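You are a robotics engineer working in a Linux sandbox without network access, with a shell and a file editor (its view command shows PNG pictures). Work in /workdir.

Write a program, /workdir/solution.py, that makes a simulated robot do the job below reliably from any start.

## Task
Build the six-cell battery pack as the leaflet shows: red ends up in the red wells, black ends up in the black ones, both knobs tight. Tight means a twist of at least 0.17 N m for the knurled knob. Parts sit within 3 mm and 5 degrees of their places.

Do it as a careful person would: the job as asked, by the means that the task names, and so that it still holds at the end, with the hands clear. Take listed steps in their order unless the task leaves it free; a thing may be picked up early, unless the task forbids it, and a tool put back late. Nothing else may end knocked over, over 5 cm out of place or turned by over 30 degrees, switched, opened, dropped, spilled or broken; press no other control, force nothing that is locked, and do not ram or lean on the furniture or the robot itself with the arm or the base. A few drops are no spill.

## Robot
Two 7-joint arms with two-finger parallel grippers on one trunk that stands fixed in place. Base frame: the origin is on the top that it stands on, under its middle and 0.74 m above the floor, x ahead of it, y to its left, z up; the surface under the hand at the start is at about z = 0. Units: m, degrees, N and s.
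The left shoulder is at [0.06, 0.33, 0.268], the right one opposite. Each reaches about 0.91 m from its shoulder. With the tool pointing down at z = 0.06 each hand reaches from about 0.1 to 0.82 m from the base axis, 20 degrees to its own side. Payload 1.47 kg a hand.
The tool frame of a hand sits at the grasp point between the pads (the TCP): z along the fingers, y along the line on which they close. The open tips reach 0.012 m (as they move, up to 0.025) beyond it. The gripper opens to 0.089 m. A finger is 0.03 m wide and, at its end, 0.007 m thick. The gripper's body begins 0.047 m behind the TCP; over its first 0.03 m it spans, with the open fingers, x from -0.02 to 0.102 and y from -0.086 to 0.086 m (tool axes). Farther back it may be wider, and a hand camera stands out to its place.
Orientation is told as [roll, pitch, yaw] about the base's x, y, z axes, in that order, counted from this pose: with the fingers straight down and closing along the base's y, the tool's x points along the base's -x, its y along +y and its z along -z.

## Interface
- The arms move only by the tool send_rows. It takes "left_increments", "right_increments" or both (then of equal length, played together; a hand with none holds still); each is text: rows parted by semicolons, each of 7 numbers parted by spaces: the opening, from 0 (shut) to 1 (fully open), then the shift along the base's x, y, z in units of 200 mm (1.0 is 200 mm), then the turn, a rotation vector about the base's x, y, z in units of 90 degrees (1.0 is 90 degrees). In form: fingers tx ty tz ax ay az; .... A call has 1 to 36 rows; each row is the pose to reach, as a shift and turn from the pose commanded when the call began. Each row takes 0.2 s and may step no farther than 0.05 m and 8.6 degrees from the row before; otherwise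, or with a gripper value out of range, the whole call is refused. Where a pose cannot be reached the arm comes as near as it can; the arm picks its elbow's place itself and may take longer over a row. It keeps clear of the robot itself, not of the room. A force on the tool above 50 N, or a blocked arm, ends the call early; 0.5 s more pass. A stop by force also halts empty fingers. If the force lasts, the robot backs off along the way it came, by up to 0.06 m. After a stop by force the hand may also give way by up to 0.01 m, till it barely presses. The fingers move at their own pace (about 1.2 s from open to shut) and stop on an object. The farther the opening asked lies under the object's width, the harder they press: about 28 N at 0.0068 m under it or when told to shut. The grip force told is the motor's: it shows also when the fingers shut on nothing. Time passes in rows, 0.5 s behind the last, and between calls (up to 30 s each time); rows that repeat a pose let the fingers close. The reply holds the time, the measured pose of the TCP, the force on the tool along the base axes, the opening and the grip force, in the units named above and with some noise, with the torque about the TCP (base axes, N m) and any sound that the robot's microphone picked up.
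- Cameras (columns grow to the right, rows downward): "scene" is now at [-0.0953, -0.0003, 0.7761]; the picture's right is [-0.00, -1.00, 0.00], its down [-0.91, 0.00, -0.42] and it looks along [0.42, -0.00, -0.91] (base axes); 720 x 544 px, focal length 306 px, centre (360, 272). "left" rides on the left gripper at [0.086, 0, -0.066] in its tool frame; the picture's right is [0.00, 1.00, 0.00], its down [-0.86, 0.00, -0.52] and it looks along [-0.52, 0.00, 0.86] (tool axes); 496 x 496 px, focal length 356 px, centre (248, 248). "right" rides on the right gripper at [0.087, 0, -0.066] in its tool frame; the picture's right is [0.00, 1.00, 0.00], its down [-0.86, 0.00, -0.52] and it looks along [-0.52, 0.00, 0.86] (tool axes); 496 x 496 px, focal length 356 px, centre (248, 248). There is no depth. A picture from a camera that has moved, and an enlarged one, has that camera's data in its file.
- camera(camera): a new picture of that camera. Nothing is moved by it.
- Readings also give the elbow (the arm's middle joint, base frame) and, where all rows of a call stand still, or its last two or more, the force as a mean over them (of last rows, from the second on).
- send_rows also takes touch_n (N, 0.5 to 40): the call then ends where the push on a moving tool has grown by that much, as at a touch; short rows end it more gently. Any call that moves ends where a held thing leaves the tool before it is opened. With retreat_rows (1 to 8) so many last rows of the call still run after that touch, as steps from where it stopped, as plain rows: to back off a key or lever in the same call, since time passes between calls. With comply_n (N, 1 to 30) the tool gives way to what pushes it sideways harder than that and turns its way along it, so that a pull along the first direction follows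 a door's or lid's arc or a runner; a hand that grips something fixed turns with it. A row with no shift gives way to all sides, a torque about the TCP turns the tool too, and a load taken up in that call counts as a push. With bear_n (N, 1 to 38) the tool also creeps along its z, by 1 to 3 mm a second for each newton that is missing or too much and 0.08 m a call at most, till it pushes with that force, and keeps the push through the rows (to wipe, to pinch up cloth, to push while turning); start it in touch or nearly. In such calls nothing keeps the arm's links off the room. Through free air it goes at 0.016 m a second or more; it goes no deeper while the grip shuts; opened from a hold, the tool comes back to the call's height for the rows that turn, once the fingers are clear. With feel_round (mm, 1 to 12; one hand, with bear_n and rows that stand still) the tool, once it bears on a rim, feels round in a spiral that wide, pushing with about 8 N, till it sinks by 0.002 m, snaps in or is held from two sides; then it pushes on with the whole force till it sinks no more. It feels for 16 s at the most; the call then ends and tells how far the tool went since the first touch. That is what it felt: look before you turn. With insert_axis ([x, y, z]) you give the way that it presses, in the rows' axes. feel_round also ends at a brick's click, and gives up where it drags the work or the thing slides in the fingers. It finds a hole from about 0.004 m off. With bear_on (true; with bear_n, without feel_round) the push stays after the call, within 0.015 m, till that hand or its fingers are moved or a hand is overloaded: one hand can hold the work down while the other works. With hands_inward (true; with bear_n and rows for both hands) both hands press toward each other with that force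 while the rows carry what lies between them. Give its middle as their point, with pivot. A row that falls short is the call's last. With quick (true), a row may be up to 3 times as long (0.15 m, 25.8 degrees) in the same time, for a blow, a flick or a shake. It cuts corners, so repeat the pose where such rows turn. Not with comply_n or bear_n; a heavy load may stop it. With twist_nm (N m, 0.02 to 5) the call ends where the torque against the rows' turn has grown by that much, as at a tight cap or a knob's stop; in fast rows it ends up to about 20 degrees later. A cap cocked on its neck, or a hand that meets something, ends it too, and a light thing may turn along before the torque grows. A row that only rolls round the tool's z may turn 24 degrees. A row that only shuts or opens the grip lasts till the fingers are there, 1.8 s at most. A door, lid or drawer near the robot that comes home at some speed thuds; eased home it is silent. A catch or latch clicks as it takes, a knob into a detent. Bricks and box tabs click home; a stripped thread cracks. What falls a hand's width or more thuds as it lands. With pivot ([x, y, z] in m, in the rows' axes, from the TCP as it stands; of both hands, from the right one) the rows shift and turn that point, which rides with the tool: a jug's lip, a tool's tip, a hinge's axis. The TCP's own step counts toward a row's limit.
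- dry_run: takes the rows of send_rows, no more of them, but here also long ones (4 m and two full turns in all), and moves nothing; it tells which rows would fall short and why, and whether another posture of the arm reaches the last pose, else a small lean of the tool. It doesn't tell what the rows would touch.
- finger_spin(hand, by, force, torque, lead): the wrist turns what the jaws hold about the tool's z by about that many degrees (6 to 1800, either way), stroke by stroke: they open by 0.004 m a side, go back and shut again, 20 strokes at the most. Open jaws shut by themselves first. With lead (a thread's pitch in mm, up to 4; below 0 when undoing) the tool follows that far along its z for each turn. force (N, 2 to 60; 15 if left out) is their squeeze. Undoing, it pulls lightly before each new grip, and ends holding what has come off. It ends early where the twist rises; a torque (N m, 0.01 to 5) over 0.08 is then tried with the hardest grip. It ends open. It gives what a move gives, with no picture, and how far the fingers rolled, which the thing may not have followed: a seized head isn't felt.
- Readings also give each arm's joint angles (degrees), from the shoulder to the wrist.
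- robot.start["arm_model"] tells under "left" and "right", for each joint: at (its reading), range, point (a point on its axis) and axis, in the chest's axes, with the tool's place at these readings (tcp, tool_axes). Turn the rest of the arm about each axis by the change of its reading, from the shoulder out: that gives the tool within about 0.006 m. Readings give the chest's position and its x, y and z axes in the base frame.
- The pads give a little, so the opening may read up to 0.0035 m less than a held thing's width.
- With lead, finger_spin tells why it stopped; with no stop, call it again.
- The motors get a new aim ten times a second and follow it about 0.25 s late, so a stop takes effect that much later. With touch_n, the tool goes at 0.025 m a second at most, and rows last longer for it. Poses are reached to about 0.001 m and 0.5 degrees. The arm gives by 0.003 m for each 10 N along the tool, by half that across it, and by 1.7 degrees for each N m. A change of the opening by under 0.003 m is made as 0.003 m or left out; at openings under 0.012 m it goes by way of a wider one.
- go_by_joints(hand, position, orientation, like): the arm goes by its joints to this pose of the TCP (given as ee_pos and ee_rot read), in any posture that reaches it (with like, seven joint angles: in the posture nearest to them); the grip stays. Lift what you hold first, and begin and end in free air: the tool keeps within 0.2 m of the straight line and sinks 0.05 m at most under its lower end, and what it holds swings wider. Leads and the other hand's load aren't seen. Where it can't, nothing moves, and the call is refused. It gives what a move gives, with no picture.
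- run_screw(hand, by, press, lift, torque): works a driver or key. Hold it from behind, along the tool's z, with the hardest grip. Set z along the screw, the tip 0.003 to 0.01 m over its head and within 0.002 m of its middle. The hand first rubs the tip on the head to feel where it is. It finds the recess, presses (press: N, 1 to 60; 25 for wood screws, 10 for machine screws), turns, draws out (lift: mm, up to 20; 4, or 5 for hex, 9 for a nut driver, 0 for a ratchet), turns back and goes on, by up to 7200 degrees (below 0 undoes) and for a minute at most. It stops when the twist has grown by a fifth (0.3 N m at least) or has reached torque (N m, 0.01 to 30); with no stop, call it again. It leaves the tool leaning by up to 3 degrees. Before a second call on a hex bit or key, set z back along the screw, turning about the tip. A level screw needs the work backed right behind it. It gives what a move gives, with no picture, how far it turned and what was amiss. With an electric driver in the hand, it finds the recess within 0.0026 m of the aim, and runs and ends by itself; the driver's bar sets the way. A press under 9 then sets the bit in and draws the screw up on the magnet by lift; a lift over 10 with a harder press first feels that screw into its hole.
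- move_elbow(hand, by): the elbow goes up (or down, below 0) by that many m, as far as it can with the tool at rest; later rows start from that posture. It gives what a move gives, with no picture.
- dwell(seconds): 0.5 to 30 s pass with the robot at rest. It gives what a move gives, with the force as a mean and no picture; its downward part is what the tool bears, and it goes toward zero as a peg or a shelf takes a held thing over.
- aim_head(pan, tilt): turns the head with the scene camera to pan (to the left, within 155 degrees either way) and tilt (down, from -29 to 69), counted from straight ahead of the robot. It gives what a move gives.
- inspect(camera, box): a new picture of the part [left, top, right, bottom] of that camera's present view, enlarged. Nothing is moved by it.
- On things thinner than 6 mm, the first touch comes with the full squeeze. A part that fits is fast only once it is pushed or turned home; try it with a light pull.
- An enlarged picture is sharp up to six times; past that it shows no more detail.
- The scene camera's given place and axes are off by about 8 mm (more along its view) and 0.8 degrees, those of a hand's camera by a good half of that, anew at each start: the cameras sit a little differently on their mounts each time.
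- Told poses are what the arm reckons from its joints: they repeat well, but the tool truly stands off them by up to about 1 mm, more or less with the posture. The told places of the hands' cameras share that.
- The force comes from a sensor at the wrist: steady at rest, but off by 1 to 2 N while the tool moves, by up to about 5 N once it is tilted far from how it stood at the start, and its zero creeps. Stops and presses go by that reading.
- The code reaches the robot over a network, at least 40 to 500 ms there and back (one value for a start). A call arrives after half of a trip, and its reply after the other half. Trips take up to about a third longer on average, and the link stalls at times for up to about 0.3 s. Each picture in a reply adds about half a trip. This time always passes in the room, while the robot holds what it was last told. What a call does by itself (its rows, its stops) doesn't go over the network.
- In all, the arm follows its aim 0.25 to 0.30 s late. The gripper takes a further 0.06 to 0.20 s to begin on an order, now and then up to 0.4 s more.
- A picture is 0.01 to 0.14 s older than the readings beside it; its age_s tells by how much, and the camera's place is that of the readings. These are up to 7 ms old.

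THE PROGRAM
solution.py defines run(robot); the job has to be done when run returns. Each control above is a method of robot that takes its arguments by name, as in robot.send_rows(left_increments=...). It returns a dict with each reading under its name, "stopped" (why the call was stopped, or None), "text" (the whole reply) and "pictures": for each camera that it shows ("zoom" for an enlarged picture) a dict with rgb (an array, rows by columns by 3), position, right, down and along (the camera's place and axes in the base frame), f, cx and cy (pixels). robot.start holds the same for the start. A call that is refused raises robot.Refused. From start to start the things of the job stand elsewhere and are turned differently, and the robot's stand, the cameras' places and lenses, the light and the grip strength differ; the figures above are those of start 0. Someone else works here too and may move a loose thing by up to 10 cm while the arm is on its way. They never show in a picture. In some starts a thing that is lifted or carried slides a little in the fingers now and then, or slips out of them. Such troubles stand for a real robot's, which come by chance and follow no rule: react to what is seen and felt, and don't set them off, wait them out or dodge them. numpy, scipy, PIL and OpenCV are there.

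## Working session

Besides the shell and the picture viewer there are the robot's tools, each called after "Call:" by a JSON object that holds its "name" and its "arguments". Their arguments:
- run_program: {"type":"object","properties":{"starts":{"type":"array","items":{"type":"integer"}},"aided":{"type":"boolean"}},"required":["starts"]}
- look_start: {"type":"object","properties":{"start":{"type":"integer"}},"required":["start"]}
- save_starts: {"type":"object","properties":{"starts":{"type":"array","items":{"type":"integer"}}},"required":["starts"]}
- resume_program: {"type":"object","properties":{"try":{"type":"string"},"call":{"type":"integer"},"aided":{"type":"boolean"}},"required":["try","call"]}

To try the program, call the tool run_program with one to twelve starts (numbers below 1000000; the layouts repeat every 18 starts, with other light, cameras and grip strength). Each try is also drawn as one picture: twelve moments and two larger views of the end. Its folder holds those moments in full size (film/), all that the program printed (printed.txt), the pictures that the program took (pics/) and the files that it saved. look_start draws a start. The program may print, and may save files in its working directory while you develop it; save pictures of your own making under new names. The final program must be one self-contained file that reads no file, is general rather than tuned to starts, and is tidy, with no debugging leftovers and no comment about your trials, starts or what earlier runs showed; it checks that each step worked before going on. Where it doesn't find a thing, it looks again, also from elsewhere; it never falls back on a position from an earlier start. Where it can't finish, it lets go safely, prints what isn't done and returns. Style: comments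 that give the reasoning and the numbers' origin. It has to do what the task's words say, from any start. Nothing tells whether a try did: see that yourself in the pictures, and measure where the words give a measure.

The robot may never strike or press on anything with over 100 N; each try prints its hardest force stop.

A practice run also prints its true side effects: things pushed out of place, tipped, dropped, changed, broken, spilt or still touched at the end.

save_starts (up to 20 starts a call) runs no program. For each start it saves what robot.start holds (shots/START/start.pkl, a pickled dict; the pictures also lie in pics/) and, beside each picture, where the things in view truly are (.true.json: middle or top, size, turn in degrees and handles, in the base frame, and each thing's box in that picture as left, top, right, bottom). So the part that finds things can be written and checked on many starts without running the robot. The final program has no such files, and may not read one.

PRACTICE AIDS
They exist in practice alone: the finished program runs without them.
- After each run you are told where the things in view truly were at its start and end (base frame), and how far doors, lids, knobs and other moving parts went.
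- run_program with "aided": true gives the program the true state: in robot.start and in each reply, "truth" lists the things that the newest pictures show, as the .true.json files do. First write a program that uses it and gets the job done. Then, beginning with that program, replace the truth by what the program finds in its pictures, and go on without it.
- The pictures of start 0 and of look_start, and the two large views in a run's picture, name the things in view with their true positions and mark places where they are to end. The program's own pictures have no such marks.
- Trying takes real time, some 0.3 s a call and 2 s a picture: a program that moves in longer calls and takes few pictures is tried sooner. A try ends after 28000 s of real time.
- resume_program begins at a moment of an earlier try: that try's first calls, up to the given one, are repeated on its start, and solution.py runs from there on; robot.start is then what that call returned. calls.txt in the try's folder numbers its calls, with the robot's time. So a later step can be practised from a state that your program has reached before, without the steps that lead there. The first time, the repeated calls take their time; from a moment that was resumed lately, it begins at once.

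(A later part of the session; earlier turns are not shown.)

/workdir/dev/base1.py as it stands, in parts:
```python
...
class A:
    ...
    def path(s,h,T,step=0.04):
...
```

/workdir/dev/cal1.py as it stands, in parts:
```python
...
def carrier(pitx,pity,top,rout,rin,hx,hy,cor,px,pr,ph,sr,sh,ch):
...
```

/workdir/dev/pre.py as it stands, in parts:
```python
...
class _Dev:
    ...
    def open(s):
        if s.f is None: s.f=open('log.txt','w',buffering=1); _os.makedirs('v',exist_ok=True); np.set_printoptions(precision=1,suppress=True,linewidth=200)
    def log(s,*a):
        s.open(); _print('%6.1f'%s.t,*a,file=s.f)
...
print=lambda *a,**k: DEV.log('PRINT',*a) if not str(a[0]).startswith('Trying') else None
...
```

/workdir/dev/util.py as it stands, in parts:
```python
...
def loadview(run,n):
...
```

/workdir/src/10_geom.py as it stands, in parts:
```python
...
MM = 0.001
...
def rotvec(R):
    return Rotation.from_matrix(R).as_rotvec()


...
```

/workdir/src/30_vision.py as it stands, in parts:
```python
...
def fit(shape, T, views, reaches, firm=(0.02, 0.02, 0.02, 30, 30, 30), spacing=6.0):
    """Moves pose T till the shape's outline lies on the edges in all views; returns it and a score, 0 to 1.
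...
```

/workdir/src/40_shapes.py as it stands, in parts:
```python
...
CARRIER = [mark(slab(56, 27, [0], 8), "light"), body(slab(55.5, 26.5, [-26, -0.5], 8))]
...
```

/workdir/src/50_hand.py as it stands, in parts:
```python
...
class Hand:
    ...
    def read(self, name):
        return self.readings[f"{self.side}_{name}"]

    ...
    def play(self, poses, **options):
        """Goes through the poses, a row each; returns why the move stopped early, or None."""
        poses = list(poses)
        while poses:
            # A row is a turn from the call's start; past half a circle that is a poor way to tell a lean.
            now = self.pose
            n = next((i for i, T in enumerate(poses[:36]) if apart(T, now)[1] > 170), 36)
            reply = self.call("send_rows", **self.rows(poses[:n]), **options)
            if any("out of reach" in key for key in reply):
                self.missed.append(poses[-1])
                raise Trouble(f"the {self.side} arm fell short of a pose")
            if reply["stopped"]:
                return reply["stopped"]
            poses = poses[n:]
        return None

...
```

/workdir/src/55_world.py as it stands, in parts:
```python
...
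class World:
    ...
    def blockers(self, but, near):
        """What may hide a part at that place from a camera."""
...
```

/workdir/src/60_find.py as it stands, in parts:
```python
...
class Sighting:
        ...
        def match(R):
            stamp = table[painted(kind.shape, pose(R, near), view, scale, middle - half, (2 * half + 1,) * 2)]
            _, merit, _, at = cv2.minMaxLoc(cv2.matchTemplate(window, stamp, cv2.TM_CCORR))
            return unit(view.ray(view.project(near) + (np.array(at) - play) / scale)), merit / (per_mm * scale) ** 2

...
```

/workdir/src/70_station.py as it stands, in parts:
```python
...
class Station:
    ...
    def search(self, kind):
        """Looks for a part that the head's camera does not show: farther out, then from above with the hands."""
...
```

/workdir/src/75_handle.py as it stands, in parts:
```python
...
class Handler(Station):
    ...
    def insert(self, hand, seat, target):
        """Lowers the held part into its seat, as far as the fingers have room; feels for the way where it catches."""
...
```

```bash
cd /workdir && awk '$1>=815 && $1<=864' runs/017_start36/log.txt | grep -v "view\|hole\|survey" | sed "s/{'hand[^}]*}//; s/ q \[[^]]*\] e0...//; s/send_rows //" | cut -c1-200; grep -hE "press|peck \([^0]|peck \(0, [^0]" runs/017*/log.txt | cut -c1-120
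```

```text
 818.9     .332 l x25  (398.0 45.5 160.4|y60.0 t179.7) op 88.5 g 0 F [0.  0.1 0.1] M [ 1.  0. -1.] 
 818.9 examined grid (371.2 -0.2 19.0|y94.4 t0.0) 0.98 was (371.0 -0.1 18.7|y94.4 t0.0)
 827.3     .334 l x25  (279.5 731.2 299.4|y45.5 t179.6) op 88.5 g 0 F [0.  0.2 0.2] M [ 0. -1.  0.] 
 833.6     .335 r x27  (360.2 -3.3 120.8|y119.7 t139.7) op 0.0 g 23 F [ 0.3  0.6 -0.5] M [-2.  6.  7.] 
 836.9     .336 r x4 {'touch_n': 5} (360.7 -5.1 64.9|y119.9 t140.0) op 0.0 g 23 F [ 0.  -0.1 -0.4] M [4. 3. 1.] 
 841.1     .337 r x16 {'touch_n': 3} (360.8 -5.2 50.7|y119.9 t140.0) op 0.0 g 23 F [ 0.1  0.1 -0.1] M [0. 2. 2.] 
 843.1     .338 r x14 {'touch_n': 4} (354.1 -8.7 50.2|y119.9 t140.0) op 0.0 g 23 F [ 0.1  0.5 -0.4] M [-2.  4.  3.] stopped in row 6 (right hand): TOUCH
 843.1 nudged [-21.7 -12.5   0. ] [ 0.1  0.5 -0.4]
 844.8     .339 r x4  (354.5 -8.6 70.4|y119.9 t140.0) op 0.0 g 23 F [ 0.5  0.6 -0.7] M [ 0. 10.  7.] 
 848.0     .340 r x11  (369.0 -36.8 160.1|y120.3 t179.5) op 88.9 g 0 F [ 0.1  0.4 -0.4] M [-5.  2.  0.] 
 853.4     .342 r x19  (408.0 -10.0 160.4|y-0.2 t179.6) op 88.9 g 0 F [ 0.1  0.5 -0.2] M [-7.  2.  0.] 
 853.4 examined grid (368.2 -1.8 18.4|y95.3 t0.0) 0.99 was (353.9 -10.2 19.0|y94.4 t0.0)
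 861.6     .344 r x26  (280.4 -730.6 300.3|y-45.0 t179.5) op 88.9 g 0 F [ 0.1  0.2 -0.3] M [-3.  2.  0.] 
 863.2     .345 r go_by_joints x1  (281.0 -730.9 300.6|y-45.0 t179.5) op 88.9 g 0 F [ 0.1  0.1 -0.3] M [-1.  2.  0.] 
 863.2 STAGE grid l c15.0 w54 gap3 at[20.  0. 58.] lean+49/+0 yaw-84 -> (349 39 t11) lean+38/+0 yaw-90
 801.1 press [ 0.  -2.3 -0.3] [-4.  6. -6.]
1018.5 press [ 0.3 -0.2 -0.1] [1. 6. 2.]
```

```bash
cd /workdir && cat > /tmp/t3.py <<'E'
import sys,re; sys.path.insert(0,'/workdir/dev')
from plan import *
def pairs(r,pat):
    L=open(f'runs/{r}/log.txt').read().splitlines(); vs=[]; out=[]
    for l in L:
        m=re.match(r' *([\d.]+)     \.(\d+) view (left|right)',l)
        if m: vs.append(int(m[2]))
        elif re.search(pat,l) and vs[-2:] not in [o[1] for o in out]: out.append((l[:60],vs[-2:]))
    return out
for r,pat in (('017_start22','review|examined knob .3[12]'),('017_start36','review'),('017_start29','review'),('017_start30','review')):
  for l,ns in pairs(r,pat)[:22:1]:
    views=[loadview(r,n) for n in ns]; w=views[-1].world
    for v in views: v.blockers=w.blockers(CARRIER,w.carrier[:3,3])
    T0,before=fit(CARRIER,w.carrier,views,(1.5,1),(0.3*MM,)*3+(0.2,)*3)
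    T,score=fit(CARRIER,w.carrier,views,(8,5,3,1.5,1),(5*MM,)*3+(3,)*3)
    print(r[-2:],l[:32],'%.2f %.2f'%(before,score),np.round((T[:3,3]-w.carrier[:3,3])/MM,1),np.round(np.degrees(rotvec(T[:3,:3]@w.carrier[:3,:3].T)),1))
E
export OMP_NUM_THREADS=1; python3 /tmp/t3.py
```

```text
22  365.4 review the cell in well 1 0.94 0.94 [-0.1  0.1 -0.3] [-0.1  0.3 -0. ]
22  520.6 review the cell in well 2 0.89 0.89 [-0.2  0.1 -0.2] [ 0.  -0.3 -0. ]
22  604.7 review the grid (-0.2 0.2 0.63 0.62 [-0.2  0.2  0.5] [ 0.6  0.4 -0.1]
22  841.1 review bridge 1 (-25.0 0. 0.62 0.61 [-0.3  0.2  1.2] [ 0.8 -0.6  0. ]
22  855.6 review bridge 1 (-25.1 0. 0.62 0.47 [ 0.3  0.5 -2.7] [-0.5  1.2 -0.3]
22  944.7 review the cover (-0.5 -0 0.72 0.73 [-0.1  0.2 -0.1] [0.1 0.7 0.1]
22 1251.9 examined knob (320.4 66.9 0.52 0.62 [0.3 0.6 2.5] [ 2.2  0.4 -0.8]
22 1278.9 examined knob (319.6 66.5 0.92 0.97 [0.4 0.2 1. ] [ 0.6 -0.3 -0.3]
22 1309.4 examined knob (319.6 67.0 0.74 0.95 [0.3 0.7 1.2] [ 0.6 -0.3 -0.6]
22 1340.0 examined knob (320.2 66.7 0.62 0.97 [0.2 0.5 1.3] [ 0.7 -0.3 -1.3]
22 1372.3 examined knob (320.5 66.5 0.50 0.98 [ 0.8  0.4 -0.3] [-0.   0.  -1.2]
22 1401.0 examined knob (320.3 66.4 0.60 0.97 [ 0.5 -0.   1.3] [ 0.7 -0.3 -1.3]
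22 1432.0 examined knob (320.3 66.5 0.66 0.95 [0.3 0.2 1.2] [ 0.7 -0.4 -1.3]
22 1463.6 examined knob (320.4 66.4 0.54 0.98 [ 0.7  0.5 -0.6] [ 0.1  0.1 -1.2]
22 1494.0 examined knob (320.3 66.3 0.58 0.92 [0.4 0.1 1.3] [ 0.7 -0.3 -1.3]
22 1523.2 examined knob (320.2 66.3 0.60 0.97 [ 0.2 -0.6 -0.9] [-0.2 -0.  -1.1]
22 1553.8 examined knob (320.4 66.2 0.40 0.95 [ 0.8  0.3 -0.6] [ 0.   0.1 -1.2]
22 1581.9 examined knob (320.4 66.0 0.80 1.00 [ 0.5 -0.8 -0.3] [-0.1 -0.  -1. ]
22 1610.3 examined knob (320.3 66.0 0.85 1.00 [ 0.4 -0.8 -1.1] [-0.2 -0.  -1. ]
22 1642.2 examined knob (315.3 68.7 0.50 0.90 [ 0.9 -0.   0. ] [-0. -0. -1.]
22 1669.9 examined knob (315.2 68.8 0.62 0.67 [0.9 2.7 2.2] [ 0.5  0.8 -1. ]
22 1696.7 examined knob (315.1 68.4 0.66 0.86 [-0.9 -0.1  0.1] [ 0.1 -0.5 -1. ]
36  602.7 review the cell in well 1 0.95 0.95 [-0.1  0.  -0.3] [ 0.1 -0.  -0.2]
36  790.2 review the cell in well 2 0.87 0.86 [ 0.2  0.3 -0. ] [-0.1 -0.3 -0. ]
36 1044.5 review the grid (-0.2 0.1 0.66 0.69 [-0.1  0.2  0.2] [ 0.7  0.5 -0.2]
36 1350.5 review bridge 1 (-24.3 -0 0.68 0.67 [-0.1  0.5 -0.3] [ 0.2  0.8 -0.5]
36 1435.4 review the cover (-0.4 0. 0.79 0.80 [-0.1  0.1 -0.3] [ 0.2  0.2 -0. ]
36 1954.0 review knob 1 (-47.0 -0.2 0.74 0.82 [-0.4 -0.7 -0.5] [ 0.1 -0.6 -0.4]
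29  414.2 review the cell in well 1 0.98 0.98 [ 0.4  0.2 -0. ] [ 0.2  0.2 -0.1]
29  704.6 review the cell in well 2 0.89 0.89 [ 0.6  0.6 -0.1] [-0.2  0.  -0.2]
29  822.8 review the grid (-0.8 0.7 0.64 0.65 [0.5 0.5 0.3] [ 0.1  0.4 -0.2]
29  992.9 review bridge 1 (-26.0 0. 0.84 0.81 [ 0.9  0.8 -0.5] [ 0.1 -0.6  0. ]
29 1075.4 review the cover (-0.2 0. 0.79 0.78 [0.5 0.6 0. ] [-0.3 -0.1 -0. ]
29 1612.2 review knob 1 (-47.2 -0.1 0.67 0.68 [-0.1 -0.  -0. ] [-0.1  0.6  0.1]
30  367.2 review the cell in well 1 0.96 0.96 [ 0.   0.  -0.1] [-0.2 -0.2 -0. ]
30  507.6 review the cell in well 2 0.90 0.91 [0.2 0.  0.2] [ 0.1 -0.1 -0.1]
30  647.7 review the grid (0.4 -0.0 0.74 0.72 [-0.2 -0.2 -0. ] [ 0.4  0.3 -0.1]
30  835.9 review bridge 1 (-25.0 -0 0.70 0.70 [-0.1 -0.1  0.1] [ 0.   0.7 -0.2]
30  906.1 review the cover (0.4 -0. 0.73 0.74 [-0.   0.  -0.1] [ 0.3  0.3 -0.1]
30 1309.0 review knob 1 (-47.6 0.0  0.98 0.76 [-0.1  0.7 -3.2] [-1.   0.1 -0.2]
```

```bash
cd /workdir; ls; ls src dev; wc -l src/*; cat src/10_geom.py src/20_chain.py
```

```text
build.py
dev
pics
runs
shots
solution.py
src
start0
dev:
base0.py
base1.py
cal1.py
cal2.py
cal3.py
cal4.py
det.py
ed.py
exp_elbow.py
exp_torque.py
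kin.py
mont.py
plan.py
pre.py
res.py
run_collect.py
run_dry.py
run_steps.py
show.py
sum.sh
t.py
util.py

src:
10_geom.py
20_chain.py
30_vision.py
40_shapes.py
45_calib.py
50_hand.py
55_world.py
60_find.py
65_plan.py
70_station.py
75_handle.py
80_job.py
   101 src/10_geom.py
    65 src/20_chain.py
   257 src/30_vision.py
   100 src/40_shapes.py
    85 src/45_calib.py
   224 src/50_hand.py
   166 src/55_world.py
   179 src/60_find.py
   272 src/65_plan.py
   209 src/70_station.py
   218 src/75_handle.py
   209 src/80_job.py
  2085 total
import contextlib
import copy
import functools
import itertools
import re

import cv2
import numpy as np
from scipy.spatial import ConvexHull
from scipy.spatial.transform import Rotation

MM = 0.001
X, Y, Z = np.eye(3)
DOWN = np.diag([-1.0, 1.0, -1.0])  # tool axes at roll = pitch = yaw = 0


# ---------------------------------------------------------------- geometry
# A pose is a 4 x 4 matrix; lengths are in metres and angles in degrees.

def unit(v):
    v = np.asarray(v, float)
    return v / np.maximum(np.linalg.norm(v, axis=-1, keepdims=True), 1e-12)


def turn(axis, degrees):
    return Rotation.from_rotvec(unit(axis) * np.radians(degrees)).as_matrix()


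def rotvec(R):
    return Rotation.from_matrix(R).as_rotvec()


def pose(R=None, p=(0, 0, 0)):
    T = np.eye(4)
    if R is not None:
        T[:3, :3] = R
    T[:3, 3] = p
    return T


def inv(T):
    return pose(T[:3, :3].T, -T[:3, :3].T @ T[:3, 3])


def apply(T, points):
    return np.asarray(points, float) @ T[:3, :3].T + T[:3, 3]


def shifted(T, by):
    return pose(T[:3, :3], T[:3, 3] + by)


def nudged(T, step):
    """T shifted by step[:3] and turned about its own origin by the rotation vector step[3:]."""
    return pose(Rotation.from_rotvec(step[3:]).as_matrix() @ T[:3, :3], T[:3, 3] + step[:3])


def angle(a, b):
    return float(np.degrees(np.arccos(np.clip(unit(a) @ unit(b), -1, 1))))


def swing(a, b):
    """The shortest turn that takes direction a to direction b."""
    axis = np.cross(a, b)
    if np.linalg.norm(axis) < 1e-9:
        axis = np.cross(a, X if abs(unit(a)[0]) < 0.9 else Y)
    return turn(axis, angle(a, b))


def heading(v):
    return float(np.degrees(np.arctan2(v[1], v[0])))


def wrap(degrees, period=360.0):
    return (degrees + period / 2) % period - period / 2


def apart(A, B):
    """Distance and angle between two poses."""
    return (float(np.linalg.norm(A[:3, 3] - B[:3, 3])),
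            float(np.degrees(np.linalg.norm(rotvec(A[:3, :3] @ B[:3, :3].T)))))


def alike(poses, others):
    """For each pose, how many of the others lie within 40 mm of it (seen from above) and 20 degrees."""
    others = np.reshape(others, (-1, 4, 4))
    aligned = np.einsum("nij,kij->nk", poses[:, :3, :3], others[:, :3, :3]) > 1 + 2 * np.cos(np.radians(20))
    return (aligned & (np.linalg.norm(poses[:, None, :2, 3] - others[:, :2, 3], axis=2) < 0.04)).sum(1)


def upright(yaw):
    """Tool axes with the fingers straight down and the camera's side toward that heading."""
    return turn(Z, yaw + 180) @ DOWN


def tool_axes(along, closing):
    z = unit(along)
    y = unit(closing - (closing @ z) * z)
    return np.column_stack([np.cross(y, z), y, z])


# ---------------------------------------------------------------- arm kinematics

class Chain:
    """One arm's joints, from robot.start["arm_model"]; used to judge poses before they are tried."""

    def __init__(self, model, chest):
        self.at = np.array(model["at"], float)
        self.range = np.array(model["range"], float)
        self.points = apply(chest, model["point"])
        self.axes = unit(np.array(model["axis"]) @ chest[:3, :3].T)
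        axes = Rotation.from_matrix(np.array(model["tool_axes"]).T).as_matrix()
        self.tool = chest @ pose(axes, model["tcp"])
        self.shoulder = self.points[0]
        self.sense = np.sign(self.axes[0, 2])  # the left arm counts its roll joints the other way

    def forward(self, q):
        """For n sets of joint angles: the tool's axes and place, and each joint's point and axis."""
        n = len(q)
        R, t = np.tile(np.eye(3), (n, 1, 1)), np.zeros((n, 3))
        points, axes = np.zeros((n, 7, 3)), np.zeros((n, 7, 3))
        for j, (p, w) in enumerate(zip(self.points, self.axes)):
            points[:, j], axes[:, j] = R @ p + t, R @ w
            K = np.cross(np.eye(3), w)
            a = np.radians(q[:, j] - self.at[j])[:, None, None]
            R = R @ (np.eye(3) + np.sin(a) * K + (1 - np.cos(a)) * K @ K)
            t = points[:, j] - R @ p
        return R @ self.tool[:3, :3], R @ self.tool[:3, 3] + t, points, axes

    def solve(self, poses):
        """Elbow-up joint angles (joint 3 at zero) for the poses, and the room left to the nearest limit."""
        poses = np.asarray(poses).reshape(-1, 4, 4)
        goal_R, goal_p = poses[:, :3, :3], poses[:, :3, 3]
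        out = goal_p - 0.25 * goal_R[:, :, 2] - self.shoulder
        q = np.tile([0.0, -10, 0, 125, 0, 65, 0], (len(poses), 1))
        q[:, 0] = self.sense * np.degrees(np.arctan2(out[:, 1], out[:, 0]))
        R, _, _, axes = self.forward(q)
        twist = Rotation.from_matrix(np.swapaxes(R, 1, 2) @ goal_R).as_quat()
        sign = np.sign(np.einsum("ni,ni->n", axes[:, 6], R[:, :, 2]))
        q[:, 6] = wrap(sign * 2 * np.degrees(np.arctan2(twist[:, 2], twist[:, 3])))
        free = [0, 1, 3, 4, 5, 6]
        for _ in range(24):
            R, p, points, axes = self.forward(q)
            spin = Rotation.from_matrix(goal_R @ np.swapaxes(R, 1, 2)).as_rotvec()
            error = np.hstack([goal_p - p, 0.3 * spin])
            if np.abs(error).max() < 2e-4:
                break
            J = np.concatenate([np.cross(axes, p[:, None] - points), 0.3 * axes], 2)[:, free]
            step = np.linalg.solve(J @ np.swapaxes(J, 1, 2) + 2e-4 * np.eye(6), J @ error[:, :, None])[:, :, 0]
            q[:, free] += np.degrees(step / np.maximum(1, np.abs(step).max(1, keepdims=True) / 0.4))
        q[:, 6] = wrap(q[:, 6])
        room = np.minimum(q - self.range[:, 0], self.range[:, 1] - q).min(1)
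        room[np.abs(error).max(1) > 2 * MM] = -180
        return q, room

    def wind(self, last_joint):
        """How far the wrist can still turn the tool clockwise about its z."""
        return self.range[6, 1] - np.sign(self.axes[6] @ self.tool[:3, 2]) * last_joint

    def forearm(self, q):
        """Points along the middle of the forearm and the wrist, for n sets of joint angles."""
        R, p, points, _ = self.forward(q)
        elbow, wrist, flange = points[:, 3], points[:, 5], p - 0.25 * R[:, :, 2]
        return np.stack([(elbow + wrist) / 2, (elbow + 3 * wrist) / 4, wrist, (wrist + flange) / 2, flange], 1)
```

```bash
cd /workdir; cat src/50_hand.py src/55_world.py
```

```text
# ---------------------------------------------------------------- driving the robot

CRUISE = 0.16  # TCP height at which the finger tips pass 10 mm over the finished pack


class Trouble(Exception):
    """A step did not work; the job goes on from a fresh look."""


def zoom_box(view, point, span):
    """A box in the view round a point, `span` metres across there (pictures are sharp up to six times)."""
    aspect = view.size / view.size.min()
    half = np.clip(view.per_mm(point) * span / MM, view.size.min() / 6, view.size.min()) * aspect / 2
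    middle = np.clip(view.project(point) + 0.5, half, view.size - half)
    return [int(round(v)) for v in (*(middle - half), *(middle + half))]


class Hand:
    """One arm. Its poses are counted as its camera tells them, so that what it sees and where it goes agree."""

    def __init__(self, robot, side, readings):
        self.robot, self.side, self.readings = robot, side, readings
        start = robot.start
        axes = Rotation.from_matrix(np.array(start["chest axes"]).T).as_matrix()
        self.chain = Chain(start["arm_model"][side], pose(axes, start["chest position"]))
        self.out = np.sign(self.chain.shoulder[1])  # +1 for the left arm
        self.mount, self.bias, self.white = np.eye(4), np.zeros(3), np.zeros(2)
        self.asked = OPEN
        self.load = None  # a Part whose pose is in the tool's axes
        self.width = 0.0  # of the load, between the pads
        self.missed = []  # poses that the arm turned out not to reach
        self.wide = View(start["pictures"][side])
        self.note_offset(self.wide)
        # Out to the side with the upper arm plumb: it hides nothing from the head and leaves the other arm room.
        self.rest = pose(upright(45 * self.out), self.chain.shoulder * [1, 1, 0] + [0.22, 0.4 * self.out, 0.3])

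    def read(self, name):
        return self.readings[f"{self.side}_{name}"]

    def read_pose(self):
        return pose(Rotation.from_euler("xyz", self.read("ee_rot"), degrees=True).as_matrix() @ DOWN,
                    self.read("ee_pos"))

    def note_offset(self, view):
        view.tool = view.told @ inv(CAMERA)
        read = self.read_pose()
        self.offset = np.concatenate([view.tool[:3, 3] - read[:3, 3], rotvec(view.tool[:3, :3] @ read[:3, :3].T)])

    @property
    def pose(self):
        return nudged(self.read_pose(), self.offset)

    @property
    def opening(self):
        return self.read("opening")

    @property
    def force(self):
        return np.array(self.readings.get(f"{self.side}_mean force", self.read("ft_force")), float)

    def holds(self):
        """Whether the part that was taken is still between the pads, which give by up to 3.5 mm."""
        return self.load is not None and self.opening > self.width - 4.5 * MM

    def call(self, control, **arguments):
        try:
            reply = getattr(self.robot, control)(**arguments)
        except self.robot.Refused as refusal:
            raise Trouble(f"{control} was refused: {refusal}") from refusal
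        if f"{self.side}_ee_pos" in reply:
            self.readings.update(reply)
        DEV.call(self, control, arguments, reply)  # DEV
        return reply

    def rows(self, poses):
        """The arm takes its aims in whole millimetres and half degrees, so whole steps of these land nearest."""
        now, last, rows = self.pose, np.zeros(3), []
        for T in poses:
            spin = np.degrees(rotvec(T[:3, :3] @ now[:3, :3].T))
            last = min((spin, spin - 360 * unit(spin)), key=lambda v: np.linalg.norm(v - last))
            rows.append((self.asked / OPEN, *np.round((T[:3, 3] - now[:3, 3]) / MM) / 200, *np.round(2 * last) / 180))
        return {f"{self.side}_increments": ";".join(" ".join(f"{v:.6f}" for v in row) for row in rows)}

    def play(self, poses, **options):
        """Goes through the poses, a row each; returns why the move stopped early, or None."""
        poses = list(poses)
        while poses:
            # A row is a turn from the call's start; past half a circle that is a poor way to tell a lean.
            now = self.pose
            n = next((i for i, T in enumerate(poses[:36]) if apart(T, now)[1] > 170), 36)
            reply = self.call("send_rows", **self.rows(poses[:n]), **options)
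            if any("out of reach" in key for key in reply):
                self.missed.append(poses[-1])
                raise Trouble(f"the {self.side} arm fell short of a pose")
            if reply["stopped"]:
                return reply["stopped"]
            poses = poses[n:]
        return None

    def line(self, goal, speed=0.15, **options):
        """A straight move; rows last 0.2 s and may turn 8.6 degrees."""
        now = self.pose
        step = np.concatenate([goal[:3, 3] - now[:3, 3], rotvec(goal[:3, :3] @ now[:3, :3].T)])
        distance, degrees = apart(goal, now)
        n = int(np.ceil(max(distance / (0.2 * speed), degrees / 7, 1)))
        return self.play([nudged(now, step * k / n) for k in range(1, n + 1)] + [goal], **options)

    def go(self, goal, speed=0.15):
        """A straight move that should meet nothing."""
        stop = self.line(goal, speed)
        if stop:
            raise Trouble(f"the {self.side} arm was stopped: {stop}")

    def settle(self, goal, point=(0, 0, 0), speed=0.05):
        """Goes to the pose, till that point (tool axes) is as near to its place as the arm's steps allow."""
        for again in range(3):
            now = self.pose
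            turned = again < 2 and np.degrees(np.abs(rotvec(goal[:3, :3] @ now[:3, :3].T))).max() > 0.35
            R = (goal if turned else now)[:3, :3]
            aim = pose(R, apply(goal, point) - R @ point)
            if not turned and (np.abs(aim[:3, 3] - now[:3, 3]) < np.array([0.6 + 0.1 * again] * 2 + [1]) * MM).all():
                break
            self.go(aim, speed)

    def shift(self, by, speed=0.04):
        self.go(shifted(self.pose, by), speed)

    def feel(self, by, speed, push=3):
        """A straight move that ends at a touch of so many newtons; returns whether it did."""
        stop = self.line(shifted(self.pose, by), speed, touch_n=push)
        if stop and "as much as was asked" not in stop:
            raise Trouble(f"the {self.side} arm was stopped: {stop}")
        return bool(stop)

    def fingers(self, opening):
        self.asked = float(np.clip(opening, 0, OPEN))
        self.play([self.pose] * 3)

    @property
    def askew(self):
        """How far the upper arm has rolled from the elbow-up posture; it does so bit by bit as the wrist winds."""
        return abs(self.read("joint angles")[2])

    def straighten(self):
        self.call("go_by_joints", hand=self.side, position=self.read("ee_pos"), orientation=self.read("ee_rot"),
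                  like=self.chain.solve(self.pose)[0][0].tolist())

    def reaches(self, *stops):
        """Asks the robot whether the arm gets to these poses in turn, at cruising height between them."""
        poses, joints = [self.pose], self.read("joint angles")
        for stop in stops:
            up, across, down = self.route(poses[-1], joints, stop, CRUISE)
            poses += up[-1:] + across[::-1][::4][::-1] + down[-1:]
            joints = self.chain.solve(stop)[0][0]
        return "every row is in reach" in self.call("dry_run", **self.rows(poses[1:37]))["text"]

    def strain(self, poses, world):
        """A cost for each pose, from nearness to the joints' limits and to things; infinite if it cannot be taken."""
        q, room = self.chain.solve(poses)
        arm = self.chain.forearm(q)
        other_arm = pillar(np.eye(4), self.chain.shoulder * [1, -1, 1] / MM, 90, 0, 700)
        gap = np.min([thing.distance(arm).min(1) for thing in world.solids() + [other_arm]], 0) - FOREARM
        # The arm chooses its own elbow, which shifts the last joint by some tens of degrees.
        room = np.minimum(room, (175 - np.abs(q[:, 6])) / 3)
        across = np.maximum(0, -self.out * poses[:, 1, 3])
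        misses = alike(poses, self.missed)
        cost = 8 / np.maximum(room, 1) + 0.01 / (np.abs(gap) + 0.005) + 8 * across + 10 * misses
        return np.where((room > 5) & (gap > 0) & (misses < 2), cost, np.inf), q

    def look(self, point=None, span=0.1):
        """A picture of the hand's camera, enlarged round the point if one is given."""
        if point is None:
            picture = self.call("camera", camera=self.side)["pictures"][self.side]
        else:
            self.wide.pose = self.pose @ CAMERA @ self.mount
            box = zoom_box(self.wide, point, span)
            picture = self.call("inspect", camera=self.side, box=box)["pictures"]["zoom"]
        view = View(picture, self.mount, self.bias, self.white)
        self.note_offset(view)
        view.fingers = [(piece, view.tool, 0.8 * MM) for piece in finger_shape(self.opening)]
        if self.load:
            view.held = [(piece, view.tool @ self.load.pose, 0.8 * MM) for piece in self.load.kind.shape
                         if piece.planes is not None]
        DEV.view(self.side, view)  # DEV
        return view

    def route(self, start, joints, goal, height):
        """Poses up to that height, across, and down to the goal, winding the wrist the way its joints allow."""
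        first, last = self.chain.solve([start, goal])[0]
        first[6] = joints[6] + wrap(first[6] - joints[6])

        def split(R):
            lean = swing(-Z, R[:, 2])
            return rotvec(lean), heading(-(lean.T @ R)[:, 0])

        by_joints = self.chain.forward(np.linspace(first, last, 24))[0]
        yaws = np.unwrap([split(R)[1] for R in by_joints], period=360)
        (lean0, yaw0), (lean1, yaw1) = split(start[:3, :3]), split(goal[:3, :3])
        winding = yaws[-1] - yaws[0]
        winding += wrap(yaw1 - yaw0 - winding)
        a, b = (np.append(T[:2, 3], max(T[2, 3], height)) for T in (start, goal))
        degrees = np.hypot(winding, np.degrees(np.linalg.norm(lean1 - lean0)))
        # The elbow folds up at about 0.2 m from the shoulder: swing round it rather than cut across.
        hub, shares = self.chain.shoulder[:2], np.linspace(0, 1, 101)
        path = a + (b - a) * shares[:, None]
        radii = np.linalg.norm(path[:, :2] - hub, axis=1, keepdims=True)
        path[:, :2] = hub + unit(path[:, :2] - hub) * np.maximum(radii, min(0.28, radii[0, 0], radii[-1, 0]))
        # Rows of 30 mm and 7 degrees at the most.
        rows = np.append(0, np.cumsum(np.maximum(np.linalg.norm(np.diff(path, axis=0), axis=1) / 0.03, degrees / 700)))
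        across = []
        for f in np.interp(np.linspace(0, rows[-1], int(rows[-1]) + 2)[1:], rows, shares):
            lean = Rotation.from_rotvec(lean0 + (lean1 - lean0) * f).as_matrix()
            across.append(pose(lean @ turn(Z, yaw0 + winding * f) @ DOWN, [np.interp(f, shares, p) for p in path.T]))

        def climb(T, z0, z1):
            steps = int(np.ceil(abs(z1 - z0) / 0.025 - 1e-6))
            return [pose(T[:3, :3], (*T[:2, 3], z)) for z in np.linspace(z0, z1, steps + 1)[1:]]

        # Rows cut corners, so each corner's pose is given twice.
        up, down = climb(start, start[2, 3], a[2]), climb(goal, b[2], goal[2, 3])
        return up + up[-1:], across + across[-1:], down + down[-1:]


# ---------------------------------------------------------------- what stands where

class Part:
    def __init__(self, kind, T, score=1.0):
        self.kind, self.pose, self.score = kind, T, score

    @property
    def middle(self):
        return self.pose[:3, 3]

    @property
    def tilt(self):
        return angle(self.pose[:3, 2], Z)

    def solid(self):
        return Solid(self.pose, self.kind.half, self.kind.round)


class Solid:
    """A box, or a cylinder about its z axis, to keep clear of."""

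    def __init__(self, T, half, round_=False):
        self.back, self.half, self.round = inv(T), np.asarray(half, float), round_

    def distance(self, points):
        q = np.abs(apply(self.back, points))
        if self.round:
            q = np.stack([np.hypot(q[..., 0], q[..., 1]), q[..., 2]], -1) - self.half[1:]
        else:
            q = q - self.half
        return np.linalg.norm(np.maximum(q, 0), axis=-1) + np.minimum(q.max(-1), 0)


def solid(T, low, high, round_=False):
    """The solid between two corners, given in mm in the axes of T."""
    low, high = np.array(low) * MM, np.array(high) * MM
    return Solid(T @ pose(None, (low + high) / 2), np.abs(high - low) / 2, round_)


def pillar(T, at, radius, low, high):
    return solid(T, (at[0] - radius, at[1] - radius, low), (at[0] + radius, at[1] + radius, high), True)


def skin(low, high, step):
    """Points on the faces of a box, in mm."""
    axes = [np.linspace(a, b, int(np.ceil(abs(b - a) / step)) + 1) for a, b in zip(low, high)]
    p = np.stack(np.meshgrid(*axes, indexing="ij"), -1).reshape(-1, 3)
    return p[((p == low) | (p == high)).any(1)]


def gripper_boxes(opening):
    """The gripper as boxes (mm, tool axes), each with the spacing of its test points."""
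    tip, gap = tip_reach(opening) / MM, opening / 2 / MM
    boxes = [((-20, -54, -100), (20, 54, -47), 16), ((-30, -54, -150), (30, 54, -100), 20),
             ((-40, -40, -230), (40, 40, -150), 30), ((-44, -18, -92), (-22, 18, -60), 16),
             ((70, -13, -76), (102, 13, -47), 14), ((25, -5, -100), (75, 5, -68), 16)]
    for s in (-1, 1):
        boxes += [((-12.5, s * gap, tip - 3), (12.5, s * (gap + 7), tip), 3.6),
                  ((-15.8, s * gap, tip - 17), (15.8, s * (gap + 7), tip - 2.5), 4),
                  ((-15.8, s * gap, tip - 40), (15.8, s * (gap + 7), tip - 21), 8),
                  ((-7.6, s * (gap + 7), tip - 40), (7.6, s * (gap + 14), tip - 7), 8),
                  ((-14, s * (gap + 2), tip - 55), (14, s * (gap + 24), tip - 40), 14),
                  ((-12, s * (gap + 14), tip - 85), (12, s * (gap + 42), tip - 55), 16)]
    return boxes


class Cloud:
    """Test points on a body, and how much room each wants: more where they lie far apart."""

    def __init__(self, points, wants=0.0):
        self.points, self.wants = points, np.broadcast_to(wants, len(points))
        clump = np.unique(np.floor(points / 0.04), axis=0, return_inverse=True)[1].ravel()
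        self.clumps = [(points[clump == k], self.wants[clump == k]) for k in range(clump.max() + 1)]
        self.middles = np.array([p.mean(0) for p, _ in self.clumps])
        self.radii = np.array([(np.linalg.norm(p - p.mean(0), axis=1) + w).max() for p, w in self.clumps])

    def room(self, poses, solids, enough=12 * MM):
        """For each pose, the least room between the body and the solids, up to `enough`."""
        poses = np.asarray(poses).reshape(-1, 4, 4)
        room = np.full(len(poses), enough)
        turns, places = np.swapaxes(poses[:, :3, :3], 1, 2), poses[:, None, :3, 3]
        # Clumps of points are tested as balls first; only those near a solid are tested point by point.
        balls = self.middles @ turns + places
        for thing in solids:
            near = thing.distance(balls) - self.radii < room[:, None]
            for k in np.flatnonzero(near.any(0)):
                who, (points, wants) = np.flatnonzero(near[:, k] & (room > 0)), self.clumps[k]
                if len(who):
                    room[who] = np.minimum(room[who], (thing.distance(points @ turns[who] + places[who]) - wants).min(1))
        return room


@functools.lru_cache(maxsize=64)
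def gripper(*openings):
    """The space that the gripper takes at any of these openings."""
    boxes = {box for opening in openings for box in gripper_boxes(opening)}
    sets = [(skin(low, high, step), 0.3 * step if step > 8 else 0) for low, high, step in sorted(boxes)]
    return Cloud(np.vstack([p for p, _ in sets]) * MM, np.concatenate([np.full(len(p), r) for p, r in sets]) * MM)


@functools.lru_cache(maxsize=None)
def bulk(kind):
    """The space that a part takes."""
    points = skin(-kind.half / MM, kind.half / MM, 6) * MM
    if kind.round:
        across = np.linalg.norm(points[:, :2], axis=1, keepdims=True)
        points[:, :2] *= np.minimum(1, kind.half[0] / np.maximum(across, 1e-9))
    return Cloud(points)


class World:
    """The kit's board and carrier, the loose parts, and those that are built in."""

    def __init__(self, board, shoulders):
        self.board = board    # the kit's axes, as they lie on the board
        self.carrier = board  # the carrier has a little play between its stops
        self.shoulders = shoulders
        self.loose, self.built = [], []

    def solids(self, but=None):
        B, C, base = self.board, self.carrier, np.eye(4)
        out = [solid(base, (-2000, -2000, -500), (2000, 2000, 0)),
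               solid(B, (-310, -90, -60), (310, 150, -26)), solid(B, (-310, 142, -60), (310, 150, -4)),
               solid(C, (-56, -27, -60), (56, 27, 0)), solid(C, (-69, -8, -60), (-56, 8, -12)),
               solid(C, (-61, -32, -60), (61, 32, -18)),
               # Leaflets stand in a row behind the boards, 0.265 m high and leaning back by 28 degrees.
               solid(B @ pose(turn(X, -27), (0, 0.158, -DECK)), (-900, 0, -100), (900, 300, 305)),
               solid(base, (-90, -40, 0), (55, 40, 700))]  # the head's mast
        out += [pillar(base, p / MM, 68, 0, 340) for p in self.shoulders]
        out += [pillar(B, at, 14.3, -60, -14) for at in RINGS] + [pillar(B, at, 4, -60, -20) for at in PINS]
        for at in np.array(POSTS) / MM:
            out += [pillar(C, at, 4.5, 0, 37), pillar(C, at, 3, 0, 76)]
        return out + [part.solid() for part in self.loose + self.built if part is not but]

    def blockers(self, but, near):
        """What may hide a part at that place from a camera."""
        out = [(piece, self.board, 0.5 * MM) for piece in RING_SHAPE]
        out += [(piece, self.board, -1.5 * MM) for piece in BOARD_SHAPE]
        if but is not CARRIER:
            out += [(piece, self.carrier, 0) for piece in CARRIER]
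        out += [(piece, part.pose, 0) for part in self.loose + self.built if part is not but
                for piece in part.kind.shape]
        return [(piece, at, grow) for piece, at, grow in out if piece.planes is not None
                and np.linalg.norm((apply(at, piece.middle) - near)[:2]) < piece.radius + 0.11]

    def all(self, kind):
        return [part for part in self.loose + self.built if part.kind is kind]

    def floor(self, point):
        """The height of the board or the table under a point."""
        x, y, _ = apply(inv(self.board), point)
        return BOARD if abs(x) < 0.31 and -0.09 < y < 0.15 else 0.0

    def within(self, point, span):
        """Whether the point lies between the robot and the leaflets, within `span` to either side."""
        x, y, _ = apply(inv(self.board), point)
        return abs(x) < span and y < 0.175 and point[0] > (0.085 if abs(point[1]) < 0.055 else 0.02)

    def over_pack(self, point):
        x, y, _ = apply(inv(self.carrier), point)
        return bool(abs(x) < 0.06 and abs(y) < 0.032)

    @property
    def top(self):
        """The height of the pack so far."""
        return max([DECK] + [part.middle[2] + part.kind.half[2] for part in self.built])
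```

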